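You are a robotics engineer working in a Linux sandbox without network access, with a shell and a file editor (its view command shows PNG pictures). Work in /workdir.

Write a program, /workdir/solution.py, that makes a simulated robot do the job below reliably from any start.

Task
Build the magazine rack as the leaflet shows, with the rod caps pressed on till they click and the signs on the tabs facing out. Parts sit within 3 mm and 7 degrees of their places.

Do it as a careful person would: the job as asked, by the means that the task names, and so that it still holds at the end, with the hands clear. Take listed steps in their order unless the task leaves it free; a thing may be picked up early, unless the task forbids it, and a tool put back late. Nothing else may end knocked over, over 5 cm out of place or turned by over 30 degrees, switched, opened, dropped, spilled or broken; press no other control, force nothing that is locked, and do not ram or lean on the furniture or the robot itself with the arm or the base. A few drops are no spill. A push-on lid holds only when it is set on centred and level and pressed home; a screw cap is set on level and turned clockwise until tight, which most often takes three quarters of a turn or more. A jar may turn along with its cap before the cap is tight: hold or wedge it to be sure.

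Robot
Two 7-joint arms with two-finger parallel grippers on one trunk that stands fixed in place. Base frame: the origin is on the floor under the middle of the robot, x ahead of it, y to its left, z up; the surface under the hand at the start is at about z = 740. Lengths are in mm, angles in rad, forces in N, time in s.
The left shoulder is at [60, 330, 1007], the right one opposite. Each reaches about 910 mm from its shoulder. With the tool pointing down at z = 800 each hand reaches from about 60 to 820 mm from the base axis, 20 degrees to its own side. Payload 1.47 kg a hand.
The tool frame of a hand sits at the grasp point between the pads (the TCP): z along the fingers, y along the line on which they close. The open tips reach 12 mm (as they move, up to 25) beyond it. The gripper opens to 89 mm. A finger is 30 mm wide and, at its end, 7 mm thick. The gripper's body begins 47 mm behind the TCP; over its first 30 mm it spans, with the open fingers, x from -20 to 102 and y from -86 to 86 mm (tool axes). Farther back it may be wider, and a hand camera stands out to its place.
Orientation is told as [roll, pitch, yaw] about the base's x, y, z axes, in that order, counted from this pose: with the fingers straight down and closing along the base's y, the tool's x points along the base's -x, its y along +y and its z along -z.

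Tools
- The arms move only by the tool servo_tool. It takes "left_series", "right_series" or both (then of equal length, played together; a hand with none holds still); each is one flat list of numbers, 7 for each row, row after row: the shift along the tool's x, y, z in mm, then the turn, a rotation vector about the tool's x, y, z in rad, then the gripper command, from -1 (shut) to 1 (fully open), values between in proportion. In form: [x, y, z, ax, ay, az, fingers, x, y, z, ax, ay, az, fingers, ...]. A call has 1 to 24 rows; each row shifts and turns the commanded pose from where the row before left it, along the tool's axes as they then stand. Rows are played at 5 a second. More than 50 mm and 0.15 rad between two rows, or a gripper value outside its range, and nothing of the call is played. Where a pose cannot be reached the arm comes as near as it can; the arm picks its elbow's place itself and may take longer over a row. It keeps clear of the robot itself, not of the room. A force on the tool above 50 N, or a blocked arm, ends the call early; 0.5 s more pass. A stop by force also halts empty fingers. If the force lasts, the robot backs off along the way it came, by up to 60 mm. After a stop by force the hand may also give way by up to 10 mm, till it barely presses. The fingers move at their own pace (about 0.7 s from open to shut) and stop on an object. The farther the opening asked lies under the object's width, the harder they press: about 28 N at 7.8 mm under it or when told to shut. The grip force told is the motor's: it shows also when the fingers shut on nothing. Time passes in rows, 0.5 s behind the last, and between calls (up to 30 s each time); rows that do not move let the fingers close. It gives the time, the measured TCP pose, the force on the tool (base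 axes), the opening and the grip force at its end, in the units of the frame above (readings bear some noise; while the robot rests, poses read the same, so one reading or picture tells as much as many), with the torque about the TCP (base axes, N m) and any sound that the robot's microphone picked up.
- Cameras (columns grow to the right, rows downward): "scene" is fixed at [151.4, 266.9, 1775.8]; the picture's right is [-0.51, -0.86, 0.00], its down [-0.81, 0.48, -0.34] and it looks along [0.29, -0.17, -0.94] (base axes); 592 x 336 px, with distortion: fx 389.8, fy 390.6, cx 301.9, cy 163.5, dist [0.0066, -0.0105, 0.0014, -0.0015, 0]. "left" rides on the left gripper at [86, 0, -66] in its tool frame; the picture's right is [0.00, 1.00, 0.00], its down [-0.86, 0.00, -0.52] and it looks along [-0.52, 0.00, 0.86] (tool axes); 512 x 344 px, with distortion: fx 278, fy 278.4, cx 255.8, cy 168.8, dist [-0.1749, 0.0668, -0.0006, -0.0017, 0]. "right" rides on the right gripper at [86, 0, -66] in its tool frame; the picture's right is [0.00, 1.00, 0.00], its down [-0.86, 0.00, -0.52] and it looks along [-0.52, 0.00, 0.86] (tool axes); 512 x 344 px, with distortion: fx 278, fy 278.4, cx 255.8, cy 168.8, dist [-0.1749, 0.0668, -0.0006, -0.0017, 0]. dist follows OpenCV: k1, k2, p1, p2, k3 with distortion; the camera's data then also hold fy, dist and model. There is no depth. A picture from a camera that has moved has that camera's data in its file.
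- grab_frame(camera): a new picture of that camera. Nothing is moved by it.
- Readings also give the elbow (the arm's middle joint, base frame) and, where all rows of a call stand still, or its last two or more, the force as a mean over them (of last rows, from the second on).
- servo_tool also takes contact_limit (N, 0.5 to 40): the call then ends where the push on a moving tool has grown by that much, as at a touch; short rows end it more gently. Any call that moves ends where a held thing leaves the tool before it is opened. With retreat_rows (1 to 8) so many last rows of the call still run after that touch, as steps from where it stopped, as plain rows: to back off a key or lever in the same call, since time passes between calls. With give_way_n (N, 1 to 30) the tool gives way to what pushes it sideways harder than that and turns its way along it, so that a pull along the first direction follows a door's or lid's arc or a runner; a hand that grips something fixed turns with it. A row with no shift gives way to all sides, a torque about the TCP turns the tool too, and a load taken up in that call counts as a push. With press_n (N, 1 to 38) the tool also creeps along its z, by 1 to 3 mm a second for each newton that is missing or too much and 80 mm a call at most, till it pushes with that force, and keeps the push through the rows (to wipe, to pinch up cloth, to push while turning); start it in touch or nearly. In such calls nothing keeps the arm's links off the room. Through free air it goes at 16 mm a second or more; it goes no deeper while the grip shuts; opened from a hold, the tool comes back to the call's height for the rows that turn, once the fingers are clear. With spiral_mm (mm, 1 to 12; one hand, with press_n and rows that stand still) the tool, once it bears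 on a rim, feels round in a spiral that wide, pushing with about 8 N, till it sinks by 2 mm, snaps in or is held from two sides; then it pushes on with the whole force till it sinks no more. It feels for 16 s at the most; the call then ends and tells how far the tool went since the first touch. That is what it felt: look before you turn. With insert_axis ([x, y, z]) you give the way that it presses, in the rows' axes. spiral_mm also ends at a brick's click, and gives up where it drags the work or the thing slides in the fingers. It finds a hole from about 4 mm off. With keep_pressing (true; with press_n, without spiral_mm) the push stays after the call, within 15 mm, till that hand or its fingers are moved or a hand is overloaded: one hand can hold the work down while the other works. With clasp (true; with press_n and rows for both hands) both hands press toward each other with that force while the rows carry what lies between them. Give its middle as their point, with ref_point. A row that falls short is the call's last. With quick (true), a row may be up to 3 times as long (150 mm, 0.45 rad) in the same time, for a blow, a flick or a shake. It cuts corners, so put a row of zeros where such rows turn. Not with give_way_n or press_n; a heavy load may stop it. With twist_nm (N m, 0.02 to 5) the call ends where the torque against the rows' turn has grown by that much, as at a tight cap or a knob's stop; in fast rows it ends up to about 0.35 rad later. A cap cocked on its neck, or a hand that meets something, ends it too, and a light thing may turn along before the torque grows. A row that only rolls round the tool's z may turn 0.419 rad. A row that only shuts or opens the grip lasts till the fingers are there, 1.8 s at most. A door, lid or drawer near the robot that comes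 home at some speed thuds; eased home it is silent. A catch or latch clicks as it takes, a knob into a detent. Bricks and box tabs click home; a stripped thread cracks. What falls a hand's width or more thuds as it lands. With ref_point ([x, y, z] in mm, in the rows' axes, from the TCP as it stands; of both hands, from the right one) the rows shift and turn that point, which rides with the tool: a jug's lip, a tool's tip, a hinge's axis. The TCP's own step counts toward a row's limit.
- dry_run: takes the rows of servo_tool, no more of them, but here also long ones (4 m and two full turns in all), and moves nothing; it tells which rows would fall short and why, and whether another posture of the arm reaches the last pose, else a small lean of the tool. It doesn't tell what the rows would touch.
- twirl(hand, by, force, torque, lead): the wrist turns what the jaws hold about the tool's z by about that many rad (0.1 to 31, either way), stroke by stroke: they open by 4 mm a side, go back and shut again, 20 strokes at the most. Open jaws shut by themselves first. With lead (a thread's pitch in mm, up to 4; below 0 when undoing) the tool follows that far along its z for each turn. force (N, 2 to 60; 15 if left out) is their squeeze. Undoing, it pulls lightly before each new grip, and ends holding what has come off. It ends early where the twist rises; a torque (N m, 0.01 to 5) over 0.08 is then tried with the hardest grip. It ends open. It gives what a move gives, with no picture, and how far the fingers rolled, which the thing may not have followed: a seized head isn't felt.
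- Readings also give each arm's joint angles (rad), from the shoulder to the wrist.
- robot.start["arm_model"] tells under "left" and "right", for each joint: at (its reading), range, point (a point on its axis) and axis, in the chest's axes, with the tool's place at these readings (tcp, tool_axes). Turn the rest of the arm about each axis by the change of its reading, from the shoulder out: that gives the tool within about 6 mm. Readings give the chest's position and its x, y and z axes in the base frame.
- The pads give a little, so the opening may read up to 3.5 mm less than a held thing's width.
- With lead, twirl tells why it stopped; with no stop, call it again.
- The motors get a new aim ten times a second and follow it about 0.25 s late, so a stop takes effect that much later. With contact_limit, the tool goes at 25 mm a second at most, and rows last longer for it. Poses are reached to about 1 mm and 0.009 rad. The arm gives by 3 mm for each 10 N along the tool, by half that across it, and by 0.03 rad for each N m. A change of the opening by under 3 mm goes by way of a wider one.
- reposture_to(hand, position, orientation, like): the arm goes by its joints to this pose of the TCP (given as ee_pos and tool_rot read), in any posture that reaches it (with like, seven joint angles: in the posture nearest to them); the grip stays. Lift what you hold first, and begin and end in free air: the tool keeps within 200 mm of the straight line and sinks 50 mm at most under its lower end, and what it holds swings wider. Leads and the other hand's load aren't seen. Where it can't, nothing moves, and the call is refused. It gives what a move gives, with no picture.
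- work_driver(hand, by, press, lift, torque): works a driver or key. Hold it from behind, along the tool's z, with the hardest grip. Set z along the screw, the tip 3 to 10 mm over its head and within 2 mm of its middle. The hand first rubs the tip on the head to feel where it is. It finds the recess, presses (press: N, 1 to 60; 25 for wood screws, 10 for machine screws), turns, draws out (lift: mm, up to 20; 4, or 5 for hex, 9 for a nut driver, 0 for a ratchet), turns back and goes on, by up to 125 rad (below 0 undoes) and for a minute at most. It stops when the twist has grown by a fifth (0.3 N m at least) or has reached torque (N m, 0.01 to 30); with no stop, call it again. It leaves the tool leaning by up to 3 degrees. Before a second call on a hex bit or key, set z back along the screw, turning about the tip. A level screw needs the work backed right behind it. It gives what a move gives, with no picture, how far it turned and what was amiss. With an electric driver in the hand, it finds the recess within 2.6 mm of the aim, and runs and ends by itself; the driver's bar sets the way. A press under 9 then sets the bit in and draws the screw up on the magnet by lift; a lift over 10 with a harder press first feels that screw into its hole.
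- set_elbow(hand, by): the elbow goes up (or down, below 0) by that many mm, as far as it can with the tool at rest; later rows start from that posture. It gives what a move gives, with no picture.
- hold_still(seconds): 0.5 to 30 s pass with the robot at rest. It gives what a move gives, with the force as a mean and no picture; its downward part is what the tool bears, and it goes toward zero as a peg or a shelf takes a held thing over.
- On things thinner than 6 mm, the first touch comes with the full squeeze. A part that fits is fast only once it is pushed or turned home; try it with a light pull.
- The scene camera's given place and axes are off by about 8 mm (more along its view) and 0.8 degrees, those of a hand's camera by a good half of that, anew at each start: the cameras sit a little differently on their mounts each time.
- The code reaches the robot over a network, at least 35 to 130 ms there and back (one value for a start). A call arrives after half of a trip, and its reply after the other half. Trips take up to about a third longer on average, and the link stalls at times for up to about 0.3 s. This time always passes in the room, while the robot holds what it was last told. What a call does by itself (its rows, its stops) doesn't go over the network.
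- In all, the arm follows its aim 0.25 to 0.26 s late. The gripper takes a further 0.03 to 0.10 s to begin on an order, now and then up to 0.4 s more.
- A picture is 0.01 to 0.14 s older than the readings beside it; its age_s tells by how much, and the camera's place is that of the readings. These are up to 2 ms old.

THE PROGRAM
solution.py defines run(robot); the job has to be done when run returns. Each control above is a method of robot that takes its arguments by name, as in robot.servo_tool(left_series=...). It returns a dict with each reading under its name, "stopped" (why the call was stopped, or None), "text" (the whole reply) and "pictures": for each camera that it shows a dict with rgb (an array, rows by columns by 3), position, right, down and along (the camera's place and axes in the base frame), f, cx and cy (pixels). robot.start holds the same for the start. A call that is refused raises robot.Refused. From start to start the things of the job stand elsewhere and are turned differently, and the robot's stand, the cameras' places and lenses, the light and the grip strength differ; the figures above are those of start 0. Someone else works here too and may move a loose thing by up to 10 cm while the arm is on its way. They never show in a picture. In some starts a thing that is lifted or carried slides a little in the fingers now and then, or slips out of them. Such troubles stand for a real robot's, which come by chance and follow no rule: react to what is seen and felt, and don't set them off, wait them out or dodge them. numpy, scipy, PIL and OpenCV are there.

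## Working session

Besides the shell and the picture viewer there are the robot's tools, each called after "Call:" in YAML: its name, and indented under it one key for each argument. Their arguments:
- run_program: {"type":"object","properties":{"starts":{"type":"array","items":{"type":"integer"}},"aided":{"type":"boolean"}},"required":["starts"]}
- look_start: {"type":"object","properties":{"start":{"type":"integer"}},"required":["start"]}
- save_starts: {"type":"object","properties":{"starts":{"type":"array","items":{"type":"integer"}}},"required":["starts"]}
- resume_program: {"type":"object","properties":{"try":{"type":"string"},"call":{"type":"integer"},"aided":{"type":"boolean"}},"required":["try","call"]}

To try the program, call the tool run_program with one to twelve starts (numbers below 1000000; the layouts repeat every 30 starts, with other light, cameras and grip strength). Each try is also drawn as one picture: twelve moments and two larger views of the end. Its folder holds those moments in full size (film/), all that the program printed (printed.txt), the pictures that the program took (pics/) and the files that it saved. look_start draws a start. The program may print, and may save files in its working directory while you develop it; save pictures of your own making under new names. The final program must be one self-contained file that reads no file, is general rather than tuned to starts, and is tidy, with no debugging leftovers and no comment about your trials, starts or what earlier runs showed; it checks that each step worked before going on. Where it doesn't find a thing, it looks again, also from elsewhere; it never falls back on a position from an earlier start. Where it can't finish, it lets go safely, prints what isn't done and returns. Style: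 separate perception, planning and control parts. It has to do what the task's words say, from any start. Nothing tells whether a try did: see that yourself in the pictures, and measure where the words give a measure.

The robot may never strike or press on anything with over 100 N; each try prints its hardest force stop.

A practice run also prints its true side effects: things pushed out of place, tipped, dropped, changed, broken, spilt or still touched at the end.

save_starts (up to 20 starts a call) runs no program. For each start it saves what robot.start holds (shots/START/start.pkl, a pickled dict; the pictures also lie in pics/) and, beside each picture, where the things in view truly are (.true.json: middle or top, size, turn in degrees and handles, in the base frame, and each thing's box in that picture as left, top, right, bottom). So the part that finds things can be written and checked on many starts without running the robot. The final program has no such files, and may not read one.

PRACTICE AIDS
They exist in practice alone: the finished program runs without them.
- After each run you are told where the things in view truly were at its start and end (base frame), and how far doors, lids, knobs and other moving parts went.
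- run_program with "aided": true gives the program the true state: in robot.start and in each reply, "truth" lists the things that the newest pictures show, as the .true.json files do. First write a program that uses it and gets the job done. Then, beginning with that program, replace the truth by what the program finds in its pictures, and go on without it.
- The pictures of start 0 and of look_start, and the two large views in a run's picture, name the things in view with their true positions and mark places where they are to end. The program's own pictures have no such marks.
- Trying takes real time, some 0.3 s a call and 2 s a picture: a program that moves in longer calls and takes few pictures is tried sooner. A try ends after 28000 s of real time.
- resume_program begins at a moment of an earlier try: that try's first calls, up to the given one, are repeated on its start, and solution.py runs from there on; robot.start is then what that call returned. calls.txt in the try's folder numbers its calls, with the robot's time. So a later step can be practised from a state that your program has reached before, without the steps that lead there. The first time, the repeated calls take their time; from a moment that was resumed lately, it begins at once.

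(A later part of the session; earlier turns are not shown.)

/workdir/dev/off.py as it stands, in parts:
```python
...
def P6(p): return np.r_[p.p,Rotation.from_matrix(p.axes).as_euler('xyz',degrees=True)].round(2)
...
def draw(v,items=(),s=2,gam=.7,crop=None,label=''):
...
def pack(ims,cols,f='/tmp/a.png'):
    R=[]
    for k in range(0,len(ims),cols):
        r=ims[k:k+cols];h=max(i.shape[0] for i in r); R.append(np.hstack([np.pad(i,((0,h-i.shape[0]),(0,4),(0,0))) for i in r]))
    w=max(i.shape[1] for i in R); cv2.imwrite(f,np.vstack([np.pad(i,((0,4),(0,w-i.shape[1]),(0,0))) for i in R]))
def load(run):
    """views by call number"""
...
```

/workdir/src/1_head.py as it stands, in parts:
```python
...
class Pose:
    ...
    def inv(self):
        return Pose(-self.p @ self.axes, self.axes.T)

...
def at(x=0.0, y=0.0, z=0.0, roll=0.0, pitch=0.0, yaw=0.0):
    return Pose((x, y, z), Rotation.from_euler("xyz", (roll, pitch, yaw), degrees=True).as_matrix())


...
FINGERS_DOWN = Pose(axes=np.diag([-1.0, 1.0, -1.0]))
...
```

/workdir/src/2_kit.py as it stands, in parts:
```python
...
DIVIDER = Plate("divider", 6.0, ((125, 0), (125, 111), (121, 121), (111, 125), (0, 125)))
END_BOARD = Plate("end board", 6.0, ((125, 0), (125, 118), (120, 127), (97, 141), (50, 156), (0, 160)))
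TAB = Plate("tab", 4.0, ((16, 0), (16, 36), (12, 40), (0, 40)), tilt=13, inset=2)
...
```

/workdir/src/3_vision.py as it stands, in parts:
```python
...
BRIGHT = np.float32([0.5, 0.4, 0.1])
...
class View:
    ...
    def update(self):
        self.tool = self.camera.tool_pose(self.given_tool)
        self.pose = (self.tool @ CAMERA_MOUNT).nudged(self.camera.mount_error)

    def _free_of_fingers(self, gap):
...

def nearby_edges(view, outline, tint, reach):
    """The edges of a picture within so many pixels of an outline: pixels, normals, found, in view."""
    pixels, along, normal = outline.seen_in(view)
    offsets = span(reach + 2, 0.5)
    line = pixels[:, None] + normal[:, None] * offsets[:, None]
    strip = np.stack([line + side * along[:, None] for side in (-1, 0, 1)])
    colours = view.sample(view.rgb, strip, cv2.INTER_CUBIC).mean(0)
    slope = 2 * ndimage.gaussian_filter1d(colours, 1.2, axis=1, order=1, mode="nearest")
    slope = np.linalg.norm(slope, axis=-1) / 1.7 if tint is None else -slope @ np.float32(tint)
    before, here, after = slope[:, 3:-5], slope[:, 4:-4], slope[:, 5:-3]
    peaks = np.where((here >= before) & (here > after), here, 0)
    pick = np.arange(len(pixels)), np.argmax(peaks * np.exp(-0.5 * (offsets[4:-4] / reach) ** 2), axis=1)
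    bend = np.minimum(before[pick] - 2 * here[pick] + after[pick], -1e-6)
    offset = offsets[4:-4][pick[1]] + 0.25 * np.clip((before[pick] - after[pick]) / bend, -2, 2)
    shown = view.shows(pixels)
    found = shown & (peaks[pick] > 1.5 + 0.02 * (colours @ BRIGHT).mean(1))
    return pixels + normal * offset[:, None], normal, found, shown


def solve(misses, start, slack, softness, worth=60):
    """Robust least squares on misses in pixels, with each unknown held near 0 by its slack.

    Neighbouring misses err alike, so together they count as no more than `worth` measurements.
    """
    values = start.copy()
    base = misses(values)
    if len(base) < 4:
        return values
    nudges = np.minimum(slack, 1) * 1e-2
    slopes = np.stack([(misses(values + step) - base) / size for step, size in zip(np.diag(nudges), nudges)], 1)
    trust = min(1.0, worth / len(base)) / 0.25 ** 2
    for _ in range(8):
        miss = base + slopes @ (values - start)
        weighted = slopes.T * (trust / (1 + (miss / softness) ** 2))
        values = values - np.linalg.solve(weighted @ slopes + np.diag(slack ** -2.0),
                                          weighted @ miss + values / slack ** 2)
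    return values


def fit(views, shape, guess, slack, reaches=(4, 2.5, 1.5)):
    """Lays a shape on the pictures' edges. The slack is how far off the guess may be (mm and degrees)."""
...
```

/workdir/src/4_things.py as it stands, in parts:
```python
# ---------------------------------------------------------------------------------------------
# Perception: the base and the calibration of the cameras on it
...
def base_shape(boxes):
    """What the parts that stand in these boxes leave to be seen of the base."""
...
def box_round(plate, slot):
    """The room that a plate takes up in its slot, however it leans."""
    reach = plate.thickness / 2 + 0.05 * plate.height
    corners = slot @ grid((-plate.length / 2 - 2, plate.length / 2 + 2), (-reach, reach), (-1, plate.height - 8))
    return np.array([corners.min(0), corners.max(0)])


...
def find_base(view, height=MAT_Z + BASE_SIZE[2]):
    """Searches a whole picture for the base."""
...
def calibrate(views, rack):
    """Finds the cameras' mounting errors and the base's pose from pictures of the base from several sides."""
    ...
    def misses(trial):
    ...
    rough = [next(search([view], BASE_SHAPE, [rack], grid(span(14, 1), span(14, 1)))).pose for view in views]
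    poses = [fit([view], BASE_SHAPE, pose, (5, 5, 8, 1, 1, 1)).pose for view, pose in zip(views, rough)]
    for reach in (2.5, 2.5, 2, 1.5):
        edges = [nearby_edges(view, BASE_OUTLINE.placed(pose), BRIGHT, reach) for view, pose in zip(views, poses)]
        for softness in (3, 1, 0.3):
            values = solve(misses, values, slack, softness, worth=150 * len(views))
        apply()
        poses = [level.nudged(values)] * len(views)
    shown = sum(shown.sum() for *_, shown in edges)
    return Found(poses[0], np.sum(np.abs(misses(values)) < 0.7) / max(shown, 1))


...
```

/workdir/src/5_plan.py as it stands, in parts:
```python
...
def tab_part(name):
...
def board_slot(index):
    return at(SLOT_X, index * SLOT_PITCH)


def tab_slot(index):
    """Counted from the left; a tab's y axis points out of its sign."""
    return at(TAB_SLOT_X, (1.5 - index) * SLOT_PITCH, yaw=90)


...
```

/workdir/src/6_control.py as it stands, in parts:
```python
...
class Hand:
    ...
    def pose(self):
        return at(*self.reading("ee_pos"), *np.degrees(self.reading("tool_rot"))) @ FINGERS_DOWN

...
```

```bash
cd /workdir && cat runs/018_start20/notes.txt | grep -v cand | head -130
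```

```text
[0] ===== finding the base
[16] cal [514.62 159.98 768.84  -0.01  -0.03   0.12] 0.9800332778702163 [  0.67   2.67 -11.16  -4.9    4.64   2.14]
[25] cal [514.64 160.05 768.55   0.01   0.     0.01] 0.9699471598414795 [ 2.48 -1.4  -2.83 -6.47  6.94 -0.71]
[25] ===== divider 1
[34] close divider [ -1.18 259.11 -20.04  -0.     0.     0.04] 0.87
[38] grip 0 6.3 [-0.71  0.65  0.64  0.11  0.   -0.04]
[42] base [-0.52  0.22  0.01] 1.0
[42] held [ 0.21  0.21 -2.5  -0.61  0.37 -0.  ] 0.83
[47] peck 0.0 True [-122.67   -0.17    1.86] [0.3, 0.7, 0.3]
[49] peck 0.4 True [-121.07    0.85    1.55] [-0.3, 1.1, -1.0]
[51] peck -0.4 False [-120.41   -0.75   -4.97] [-0.3, -0.6, -1.1]
[52] wall False -2.0 [1.5, 0.2, -0.4]
[55] seated [-0.49  0.01 -8.2   0.11 -0.03 -0.04] [0.5, -0.5, 0.4] [-0.04, -0.06, -0.01]
[58] ===== divider 2
[61] close divider [ -0.74 354.88 -20.64  -0.     0.     0.06] 0.91
[65] grip 0 5.9 [ 0.08 -0.28 -0.55 -0.01 -0.11  0.05]
[69] base [-0.17  0.51  0.06] 1.0
[69] held [ 0.44  0.22  2.53 -0.6  -0.06  0.02] 0.71
[74] peck 0.0 False [-121.01   -0.11   -4.12] [0.2, 0.0, -0.5]
[75] wall False -2.0 [1.5, -0.3, -0.4]
[78] seated [-0.77  0.4  -8.37  0.11  0.05 -0.04] [-0.5, -0.6, 0.9] [-0.01, -0.02, 0.0]
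[81] ===== divider 3
[84] close divider [ -0.58 163.14 -19.91  -0.     0.     0.05] 0.83
[88] grip 0 6.1 [-0.42 -0.22  0.36  0.11  0.12 -0.02]
[92] base [-0.4   0.54  0.08] 1.0
[92] held [ 0.33  0.21  1.61 -0.73  0.18  0.03] 0.81
[97] peck 0.0 False [-120.71   -0.12   -5.57] [0.2, 1.0, -0.2]
[98] wall True 2.48 [1.7, -0.3, -1.5]
[99] level blocked [ 2.37 -0.56 -2.61 -0.01 -1.31 -0.05] [1.3, -0.5, -1.1]
[102] base [-0.32  0.62  0.11] 1.0
[102] held [-1.65  0.24 -5.1  -0.74  0.77  0.05] 0.83
[107] peck 0.0 False [-119.94   -0.23   -4.26] [0.1, -0.1, -1.5]
[108] wall False -2.0 [1.9, -0.3, -1.0]
[111] seated [-0.18 -0.57 -8.16 -0.12 -0.25 -0.03] [1.6, 0.3, -0.1] [-0.07, -0.11, 0.04]
[114] ===== end board 1
[124] close end board [ -1.3  210.52 -20.47  -0.     0.    -0.15] 0.93
[128] grip 0 5.9 [ 0.42 -0.23  0.61 -0.18  0.   -0.05]
[132] base [-0.1  -0.05  0.  ] 1.0
[132] held [1.69 0.15 0.73 0.06 0.07 0.05] 0.77
[137] peck 0.0 False [-119.83    0.47   -3.65] [-0.2, 0.5, -0.7]
[138] wall False -2.0 [1.5, -0.3, -0.1]
[141] seated [-0.31  0.09 -3.99  0.16 -0.05 -0.09] [0.6, -0.5, 0.9] [-0.05, -0.1, 0.02]
[144] base [-0.03 -0.34  0.01] 1.0
[144] held [ 0.79  0.04 -6.53  0.06 -0.33  0.04] 0.78
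[149] peck 0.0 True [-120.88   -0.91   -0.5 ] [0.3, 0.0, 0.3]
[151] peck 0.2 True [-120.58   -0.51   -0.8 ] [-1.2, 0.8, -1.4]
[153] peck 0.4 True [-119.65   -0.61   -0.35] [-0.4, -0.4, -1.8]
[155] peck 0.6 True [-120.85    0.2    -1.35] [0.0, 0.1, -1.0]
[157] peck 0.9 False [-120.25    0.19   -4.35] [0.1, -0.5, -1.3]
[158] wall False -2.0 [1.3, -1.5, -0.9]
[161] seated [ -0.63   1.1  -10.53   0.39  -0.04  -0.1 ] [1.0, -0.3, 7.4] [-0.02, 0.1, -0.05]
[164] ===== end board 2
[167] close end board [ -1.71 306.41 -20.43   0.     0.    -0.19] 0.86
[171] grip 0 5.6 [ 0.34  0.37 -0.14 -0.01  0.    0.26]
[175] base [-0.08 -0.49 -0.01] 1.0
[175] held [ 2.53  0.07  0.13  0.14 -0.03  0.05] 0.82
[180] peck 0.0 False [-119.85    0.41   -5.27] [0.2, 0.3, -1.1]
[181] wall False -2.0 [0.6, -0.3, -0.6]
[184] seated [ 0.01  0.23 -7.56  0.11 -0.09 -0.21] [-0.1, 1.4, 1.1] [0.05, -0.13, 0.0]
[187] ===== near rod
[190] base [ 0.08 -0.51 -0.15] 0.77
[194] close rod [ 120.46 -349.68   -2.63    0.33   -0.      0.06] 0.83
[198] grip 0 22.0 [ 0.14 -0.1   0.29  0.23 -0.05 -0.  ]
[201] held [ 0.54  0.04  0.24 -0.01  0.    0.36] 0.75
[205] rod False [ 0.04 -1.36  0.69 -0.09  0.05 -0.02] [-0.3, -0.3, -0.2] [-0.07, 0.04, 0.01]
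[207] base [-0.31 -0.   -0.11] 0.71
[207]   leans [(-2, 10.9, 0.94), (-1, -0.1, 0.99), (0, 8.3, 0.81), (1, -0.3, 0.79), (2, -0.2, 0.94)]
[216] base [-0.06  0.   -0.03] 0.71
[216]   leans [(-2, -0.8, 0.9), (-1, -0.6, 0.99), (0, 7.9, 0.81), (1, -0.7, 0.8), (2, -0.6, 0.95)]
[225] base [ 0.26  9.61 -0.2 ] 0.65
[225]   leans [(-2, -10.7, 0.94), (-1, -10.1, 0.99), (0, -10.5, 0.9), (1, -10.1, 0.79), (2, -10.0, 0.94)]
[234] base [  0.02 -71.81   0.18] 0.71
[234]   leans [(-2, -8.4, 0.14), (-1, 15.0, 0.56), (0, 19.8, 0.97), (1, 19.3, 0.97), (2, -17.2, 0.59)]
[243] base [-0.43 15.02 -0.33] 0.64
[243]   leans [(-2, -4.2, 0.13), (-1, -2.6, 0.5), (0, -3.9, 0.86), (1, 4.3, 0.74), (2, 2.6, 0.53)]
[252] base [-0.01  0.    0.08] 0.68
[252]   leans [(-2, 0.3, 0.17), (-1, -4.5, 0.53), (0, -3.8, 0.96), (1, -1.4, 0.8), (2, -0.9, 0.6)]
[261] base [0.01 2.51 0.17] 0.69
[261]   leans [(-2, 3.1, 0.17), (-1, -7.0, 0.51), (0, -6.3, 0.96), (1, 2.2, 0.84), (2, -3.6, 0.51)]
[267] base [ 0.38 40.04 -0.07] 0.7
[267]   leans [(-2, 4.3, 0.97), (-1, -4.3, 0.96), (0, 4.4, 0.84), (1, 4.0, 0.66), (2, 4.4, 0.97)]
[276] base [-0.23 -0.    0.22] 0.7
[276]   leans [(-2, 4.1, 0.92), (-1, -4.4, 0.97), (0, 4.5, 0.82), (1, 4.3, 0.9), (2, 4.3, 0.94)]
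[285] base [-0.15 -0.    0.1 ] 0.71
[285]   leans [(-2, 4.3, 0.96), (-1, -4.3, 0.99), (0, 4.7, 0.82), (1, 4.3, 0.93), (2, 4.3, 0.97)]
[294] ===== far rod
[298] base [-0.16  4.02  0.06] 0.84
[300] close rod [  51.82 -348.74   -2.41    0.31   -0.      0.22] 0.83
[304] grip 0 21.6 [0.48 0.02 0.71 0.05 0.1  0.34]
[307] held [ 0.12  0.01  0.28 -0.25  0.    0.34] 0.73
[311] rod False [ 0.87 -1.75  0.74  0.05 -0.26 -0.02] [0.5, 0.2, -0.5] [0.0, 0.01, -0.01]
[313] base [-0.21  0.01  0.09] 0.72
[313]   leans [(-2, 11.4, 0.94), (-1, 0.2, 0.99), (0, 0.2, 0.89), (1, 8.6, 0.94), (2, 10.5, 0.69)]
[322] base [-0.11 -0.14  0.03] 0.72
[322]   leans [(-2, -0.4, 0.96), (-1, 0.2, 0.99), (0, 0.2, 0.9), (1, 8.6, 0.91), (2, 10.4, 0.65)]
[331] base [-0.22 -0.04 -0.04] 0.71
[331]   leans [(-2, -0.6, 0.94), (-1, 0.1, 0.97), (0, 0.1, 0.89), (1, 8.5, 0.8), (2, -0.3, 0.93)]
[340] base [-0.6   1.32  0.42] 0.84
[340]   leans [(-2, -1.9, 0.98), (-1, -1.2, 0.97), (0, -1.2, 0.88), (1, -1.4, 0.79), (2, -1.6, 0.94)]
[343] ===== near cap
[348] close rod cap [ -25.77 -312.93   -8.87    0.21    0.     -0.6 ] 0.95
[352] grip 0 22.3 [-0.1   0.33 -0.89  0.1  -0.01 -0.12]
[356] base [ 0.56 -1.03 -0.41] 0.97
[356] head [ 0.01 -7.22 -0.78 -0.   -0.   -0.11] 1.0
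[363] held [ 0.55  0.78  1.35 -1.25 -0.01 -0.49] 0.53
[367] False [ 0.92  2.62  0.29  0.04  0.01 -0.16] [1.1, -0.3, 0.1] [-0.4, -0.2, 0.4] [ 0.15 -0.1   0.15] 
[368] None [ 1.06  1.53 -0.01  0.04  0.01 -0.05] [0.6, 1.1, 0.2] [-0.3, -2.3, -0.2] [ 0.25  1.   -0.15] 
[369] None [ 1.66  1.13  0.49  0.04  0.01 -0.05] [0.4, 4.5, 0.9] [-0.8, -5.2, 0.6] [ 0.65  1.4  -0.45] snap
[370] eased [ 2.06  0.16  0.74 -0.13  0.12 -0.23] [-2.1, -0.6, 0.8] [0.3, 0.6, 0.2] [ 0.65  0.6  -0.35] snap
[375] base [ 0.02 -0.34  0.04] 0.76
[375]   leans [(-2, -0.6, 0.94), (-1, -0.2, 0.97), (0, -0.2, 0.91), (1, -0.5, 0.79), (2, -0.5, 0.94)]
[378] sounds snap
[378] ===== far cap
[381] close rod cap [ -24.32 -232.1    -8.74    0.53   -0.      0.09] 0.98
[385] grip 0 22.0 [-0.21  0.29 -0.53 -0.09  0.07  0.15]
[389] base [0.17 0.1  0.02] 1.0
[389] head [ 0.17 -3.03 -0.66  0.    0.    0.  ] 0.97
[396] held [ 0.36  1.04  1.03 -0.67  0.    0.06] 0.58
[400] False [-0.09  2.09 -0.15 -0.13 -0.    0.14] [2.2, 0.8, 0.9] [1.1, -1.2, 2.6] [-0.13 -1.22  0.88] 
[401] None [-0.19  1.29  0.05 -0.13 -0.    0.14] [1.1, 1.5, 0.7] [0.4, -1.8, 2.3] [-0.13 -0.12  0.58] 
[402] None [ 0.15  0.69  0.35 -0.13 -0.    0.26] [1.4, 2.6, 1.3] [-0.5, -3.0, 2.7] [-0.03  0.38  0.58] snap
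[403] eased [ 0.21 -0.65  0.19 -0.25 -0.    0.14] [0.8, 1.2, 1.9] [0.4, -1.8, 2.4] [ 0.02 -1.02  0.48] snap
[408] base [0.09 0.47 0.16] 0.76
[408]   leans [(-2, 0.4, 0.92), (-1, -0.0, 0.97), (0, -0.1, 0.94), (1, -0.4, 0.78), (2, -0.6, 0.94)]
[411] sounds snap
[411] ===== true
[416] base [0.09 0.02 0.08] 0.84
[416]   leans [(-2, -0.1, 0.92), (-1, -0.2, 0.97), (0, -0.2, 0.99), (1, -0.5, 0.99), (2, -0.6, 0.88)]
[416]   rod -1 [ 0.17 -0.35 -0.08] 1.0 [ 0.21 -0.35 -0.25] 1.0
[416]   rod 1 [ 0.14 -0.71  0.12] 0.96 [ 0.73 -0.8   0.03] 1.0
```

```bash
cd /workdir && cat >> dev/off.py <<'E'

def calibrated(run):
    log,V=load(run); ks=sorted(V)[:10]; vs=[V[k] for k in ks]
    rack=calibrate(vs,find_base(vs[0]).pose).pose
    for v in V.values(): v.update(); v.free=v._free_of_fingers(v.gap)
    return log,V,rack
ALLB={**{k:DIVIDER for k in (-1,0,1)},**{k:END_BOARD for k in (-2,2)}}
def full_shape(tabs=()): return base_shape([box_round(p,board_slot(i)) for i,p in ALLB.items()]+[box_round(TAB,tab_slot(i)) for i in tabs])
E
cat > /tmp/t1.py <<'E'
exec(open('dev/off.py').read())
log,V,rack=calibrated('018_start1')
sh=full_shape()
ims=[]
for k in (207,251,225):
    f=fit([V[k]],sh,rack,(3,3,0,0,0,1),reaches=(8,4,2.5,1.5)); print(k,P6(rack.inv()@f.pose),f.quality)
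    ims.append(draw(V[k],[(sh,rack),(sh,f.pose)],s=1.5,label=k))
log,V,rack=calibrated('018_start20')
k=430
f=fit([V[k]],sh,rack,(3,3,0,0,0,1),reaches=(8,4,2.5,1.5)); print(k,P6(rack.inv()@f.pose),f.quality)
ims.append(draw(V[k],[(sh,rack),(sh,f.pose)],s=1.5,label=k))
pack(ims,2)
E
python3 /tmp/t1.py
```

```text
207 [-1.    0.02  0.    0.    0.    0.06] 0.5121951219512195
251 [-0.54 -0.   -0.   -0.   -0.   -0.11] 0.4074074074074074
225 [-0.24 -0.32  0.   -0.    0.   -0.09] 0.7352941176470589
430 [ 0.1  -0.29 -0.   -0.    0.   -0.14] 0.9302325581395349
```

View /tmp/a.png

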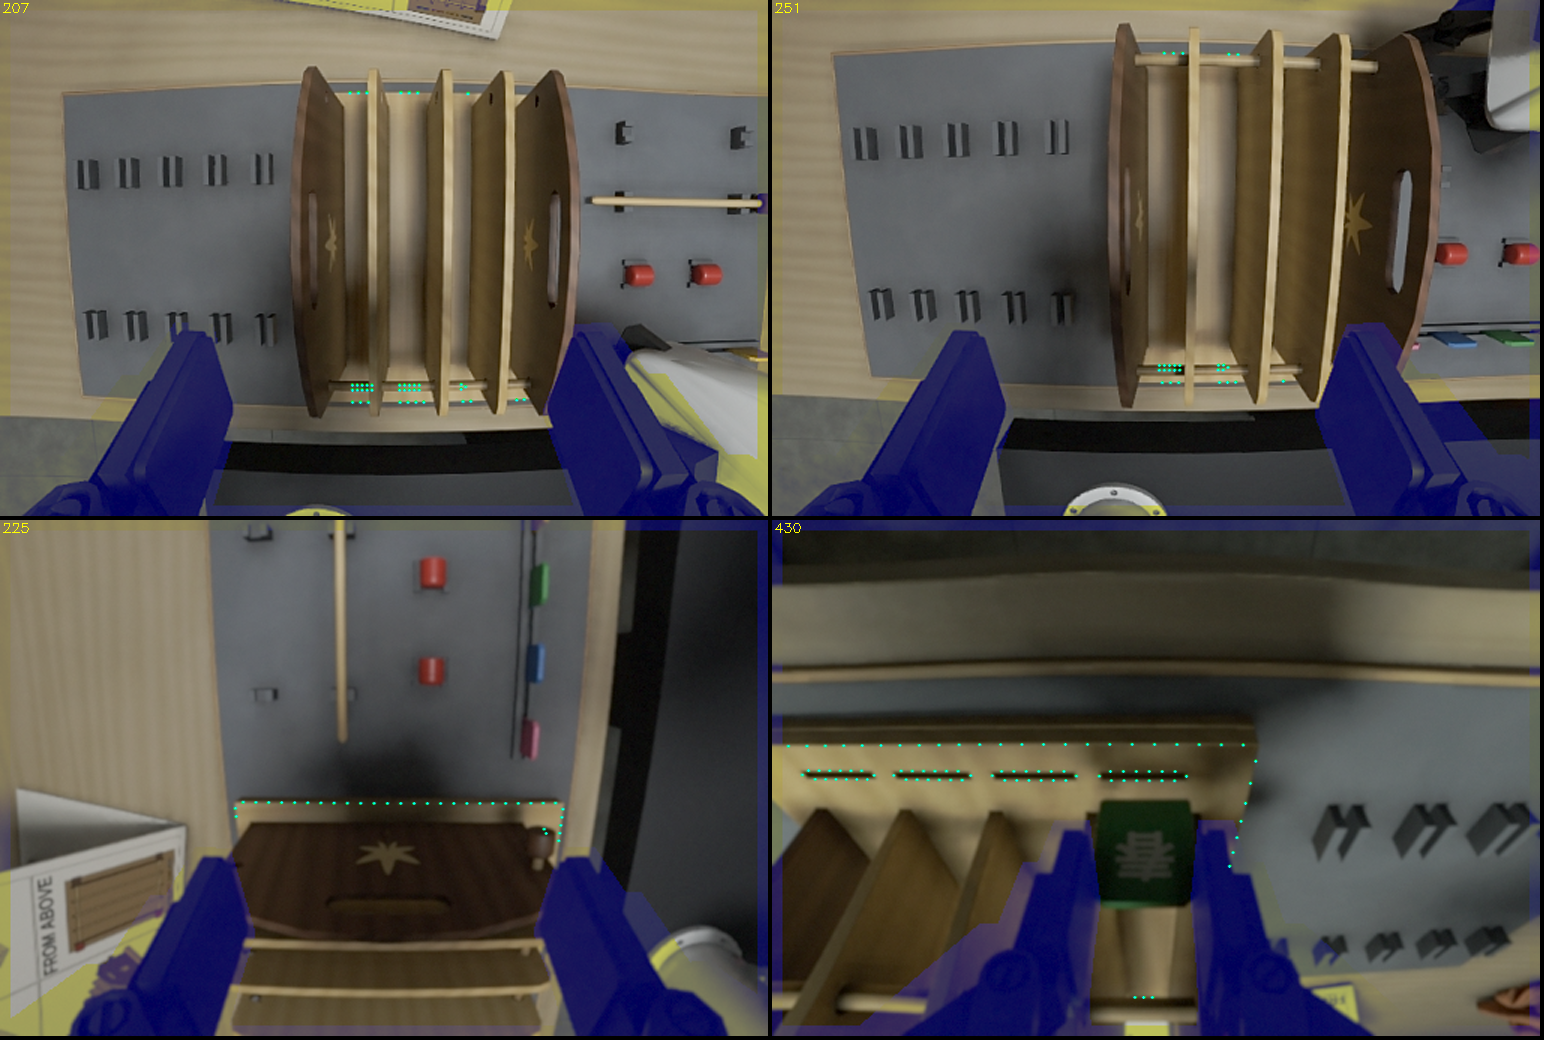

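```bash
cd /workdir && cat > /tmp/t1.py <<'E'
exec(open('dev/off.py').read())
sh=full_shape()
ims=[]
for run,kc,kg,k,col in (('018_start20',423,427,430,'green'),('018_start4',314,318,321,'green')):
    log,V,rack=calibrated(run)
    part=tab_part(col); v=V[k]
    f=fit([v],sh,rack,(3,3,0,0,0,1),reaches=(8,4,2.5,1.5)); print(k,P6(rack.inv()@f.pose),f.quality)
    c=fit([V[kc]],part.at_rest,rack@at(-110,-291,-20,yaw=90),(1.5,1.5,.3,0,0,1)); print('close',P6(rack.inv()@c.pose),c.quality)
    c2=fit([V[kc]],part.at_rest,rack@at(-110,-291,-20,yaw=90),(1.5,1.5,.3,3,0,1)); print('close free roll',P6(rack.inv()@c2.pose),c2.quality)
    r=log[kg][2]; h=v.side
    tool=at(*r[h+'_ee_pos'],*np.degrees(r[h+'_tool_rot']))@FINGERS_DOWN
    guess=v.tool@tool.inv()@c.pose
    slot=f.pose@tab_slot(0)
    print('guess',P6(slot.inv()@guess), 'cam',(slot.inv()@v.pose).p)
    for sl in ((0.4,2,0.4,2.5,.7,.7),(0.4,3,3,2.5,.7,.7),(0.4,3,0.01,.01,.7,.7)):
        g=fit([v],part.carried,guess,sl,reaches=(8,4,2.5,1.5)); print(sl,P6(slot.inv()@g.pose),g.quality)
    g=fit([v],part.carried,guess,(0.4,2,0.4,2.5,.7,.7),reaches=(8,4,2.5,1.5))
    im=draw(v,[(sh,f.pose),(part.carried,g.pose)],s=5,label=k); ims.append(im[5*140:5*275,5*185:5*320])
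    im=draw(V[kc],[(part.at_rest,c.pose)],s=5,label=kc,crop=20); ims.append(im)
pack(ims,2)
E
python3 /tmp/t1.py
```

```text
430 [ 0.1  -0.29 -0.   -0.    0.   -0.14] 0.9302325581395349
close [-109.18 -290.96  -20.24    0.      0.     89.75] 0.6521739130434783
close free roll [-109.98 -290.95  -20.26    1.29    0.     89.79] 0.6521739130434783
guess [ 1.69  2.09 14.3   0.09  0.05 -0.15] cam [  3.36 112.6  111.71]
(0.4, 2, 0.4, 2.5, 0.7, 0.7) [ 1.27  0.74 14.12 -0.83  0.39  0.25] 0.8653846153846154
(0.4, 3, 3, 2.5, 0.7, 0.7) [ 1.14 -0.27 13.26  0.1   0.29  0.37] 0.8846153846153846
(0.4, 3, 0.01, 0.01, 0.7, 0.7) [ 1.17  1.27 14.3   0.09  0.35  0.29] 0.8823529411764706
321 [-0.07 -0.04 -0.    0.   -0.    0.11] 0.8735632183908046
close [-109.7  -291.08  -20.25    0.      0.     89.3 ] 0.8478260869565217
close free roll [-111.39 -291.03  -20.29    2.81    0.01   89.41] 0.8695652173913043
guess [ 0.39  2.2  13.15 -0.11  0.16 -0.35] cam [  9.27 110.26 114.74]
(0.4, 2, 0.4, 2.5, 0.7, 0.7) [ 0.23  4.83 14.02 -6.75  0.33 -0.05] 0.7916666666666666
(0.4, 3, 3, 2.5, 0.7, 0.7) [ 0.91  0.28  8.92 -0.33  0.53 -0.1 ] 1.0
(0.4, 3, 0.01, 0.01, 0.7, 0.7) [ 1.34  5.23 13.14 -0.12  0.48 -0.93] 0.3333333333333333
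```

View /tmp/a.png

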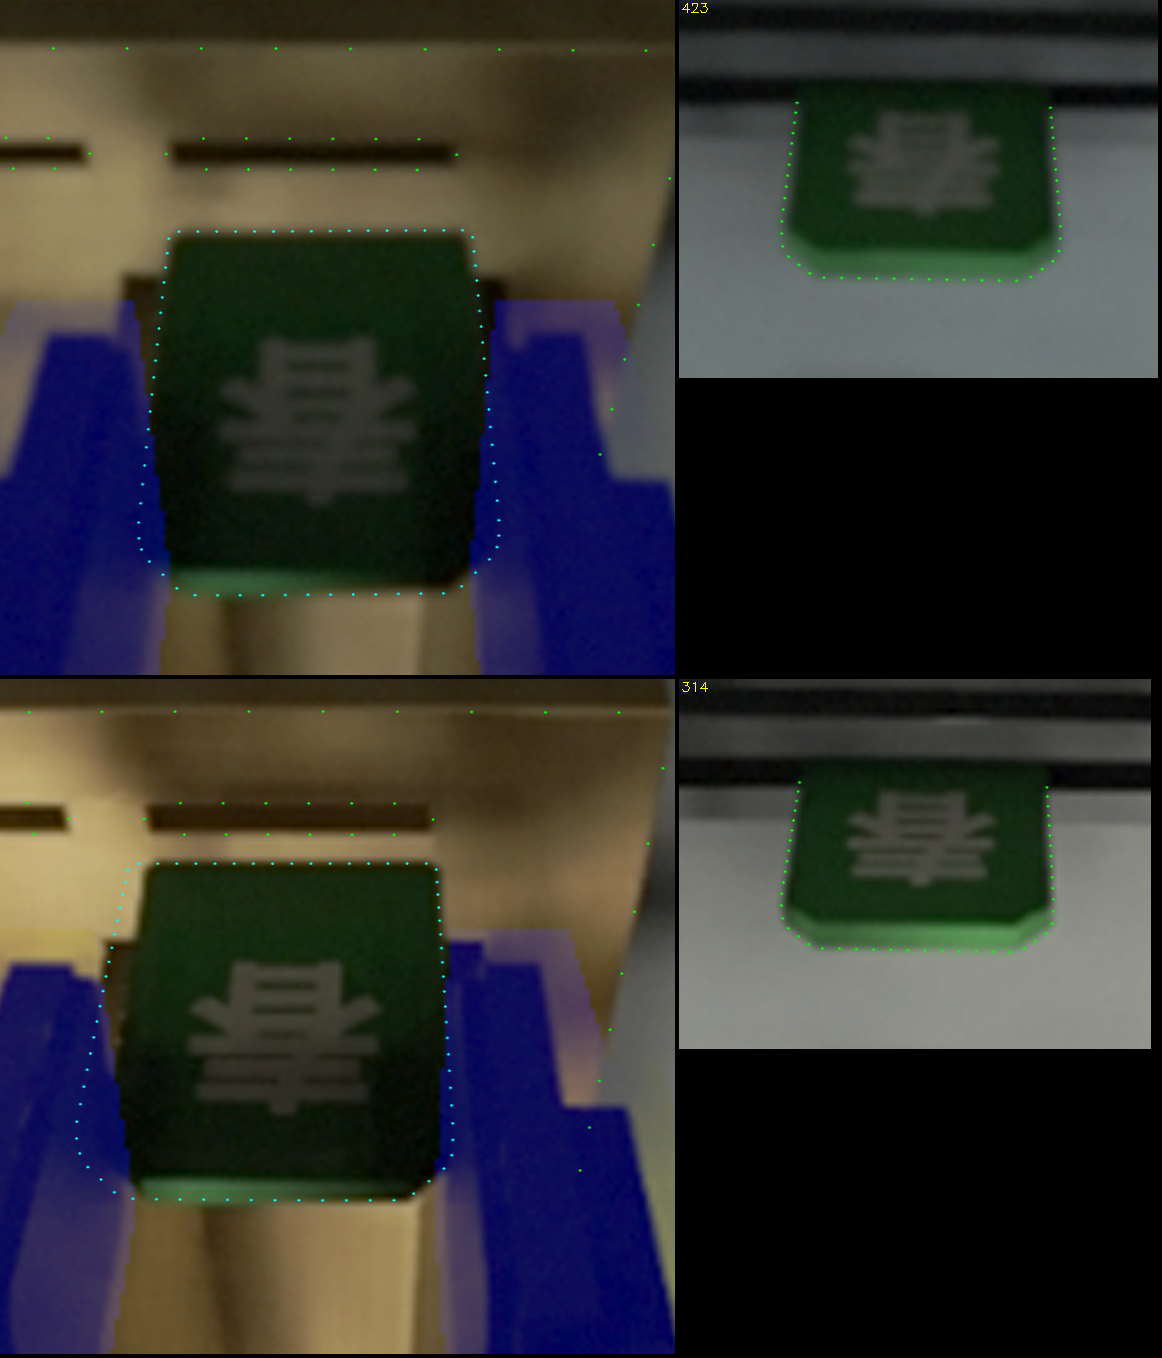

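```bash
cd /workdir && cat > /tmp/t1.py <<'E'
exec(open('dev/off.py').read())
import inspect
src=open('src/3_vision.py').read()
ne=src[src.index('def nearby_edges'):src.index('def solve')]
cal=open('src/4_things.py').read(); cal=cal[cal.index('def calibrate'):cal.index('# ------',cal.index('def calibrate'))]
exec(cal.replace("    shown = sum(","    global BIAS; BIAS=values[6:].reshape(-1,8)[:,6:].ravel(); global RMS; m=misses(values); RMS=np.median(np.abs(m))\n    shown = sum("))
for run in ('018_start20','018_start4','018_start1','018_start10','017_start3','017_start31'):
  for G in (1,1.6,2.2):
    exec(ne.replace("    slope = 2 * ndimage",f"    level = (colours @ BRIGHT).mean(1)[:, None, None] + 5\n    lin = level / {G} * (np.maximum(colours,0) / level) ** {G}\n    slope = 2 * ndimage").replace("gaussian_filter1d(colours","gaussian_filter1d(lin"))
    log,V=load(run); ks=sorted(V)[:10]; vs=[V[k] for k in ks]
    f=calibrate(vs,find_base(vs[0]).pose)
    print(run,G,P6(f.pose)[[0,1,2,5]],round(f.quality,3),'bias',BIAS,'rms %.3f'%RMS,vs[0].camera.mount_error[:3],vs[-1].camera.mount_error[:3])
E
python3 /tmp/t1.py
```

```text
018_start20 1 [514.66 160.15 768.76  -0.01] 0.966 bias [ 0.12 -0.11  0.38  0.17] rms 0.139 [  0.58   2.45 -10.86] [ 2.61 -1.59 -2.87]
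018_start20 1.6 [514.67 160.14 768.84  -0.01] 0.975 bias [ 0.02 -0.21  0.19 -0.  ] rms 0.122 [  0.54   2.41 -10.9 ] [ 2.78 -1.61 -2.96]
018_start20 2.2 [514.67 160.14 768.87  -0.01] 0.98 bias [-0.07 -0.29  0.01 -0.16] rms 0.112 [  0.51   2.39 -10.93] [ 2.89 -1.61 -3.01]
018_start4 1 [464.91  10.21 768.56  -0.01] 0.961 bias [0.21 0.07 0.24 0.02] rms 0.138 [ 7.42  2.85 -4.84] [-0.84 -1.41 -2.43]
018_start4 1.6 [464.91  10.2  768.68  -0.02] 0.974 bias [ 0.08 -0.06  0.11 -0.07] rms 0.110 [ 7.4   2.77 -4.85] [-0.74 -1.41 -2.52]
018_start4 2.2 [464.9   10.2  768.72  -0.02] 0.977 bias [-0.02 -0.16  0.01 -0.15] rms 0.100 [ 7.38  2.75 -4.86] [-0.69 -1.4  -2.56]
018_start1 1 [414.87 210.38 768.24  -0.01] 0.973 bias [ 0.1  -0.11  0.34  0.1 ] rms 0.132 [-2.57  1.47  5.23] [-2.84 -0.05 -4.74]
018_start1 1.6 [414.87 210.38 768.26  -0.01] 0.979 bias [ 0.   -0.19  0.15 -0.03] rms 0.113 [-2.62  1.47  5.22] [-2.69 -0.13 -4.81]
018_start1 2.2 [414.87 210.38 768.29  -0.01] 0.979 bias [-0.07 -0.26 -0.01 -0.17] rms 0.105 [-2.65  1.51  5.19] [-2.63 -0.17 -4.84]
018_start10 1 [514.82  60.21 768.85   0.09] 0.974 bias [0.25 0.01 0.21 0.05] rms 0.143 [-1.34 -1.93 -9.56] [0.03 0.58 4.83]
018_start10 1.6 [514.83  60.21 768.91   0.09] 0.982 bias [ 0.1  -0.11  0.08 -0.04] rms 0.116 [-1.44 -1.98 -9.6 ] [-0.01  0.54  4.8 ]
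018_start10 2.2 [514.84  60.2  768.95   0.1 ] 0.985 bias [-0.02 -0.21 -0.01 -0.12] rms 0.106 [-1.51 -2.01 -9.64] [-0.02  0.51  4.79]
017_start3 1 [464.91  60.16 768.4    0.08] 0.966 bias [ 0.1  -0.    0.18  0.08] rms 0.126 [-2.32 -0.85 -6.35] [3.43 0.35 8.03]
017_start3 1.6 [464.92  60.16 768.49   0.09] 0.977 bias [ 0.   -0.08  0.07 -0.01] rms 0.106 [-2.34 -0.89 -6.39] [3.37 0.28 7.96]
017_start3 2.2 [464.92  60.15 768.54   0.1 ] 0.981 bias [-0.07 -0.15 -0.03 -0.09] rms 0.106 [-2.34 -0.9  -6.42] [3.34 0.25 7.94]
017_start31 1 [414.66 210.22 768.69  -0.  ] 0.965 bias [ 0.14 -0.04  0.17 -0.03] rms 0.114 [ 0.18 -3.73 -9.08] [-2.12  2.83 -0.35]
017_start31 1.6 [414.67 210.22 768.75  -0.  ] 0.971 bias [ 0.02 -0.13  0.06 -0.11] rms 0.094 [ 0.12 -3.69 -9.1 ] [-2.12  2.74 -0.4 ]
017_start31 2.2 [414.68 210.22 768.78  -0.  ] 0.972 bias [-0.07 -0.22 -0.03 -0.19] rms 0.095 [ 0.07 -3.66 -9.12] [-2.11  2.7  -0.43]
```

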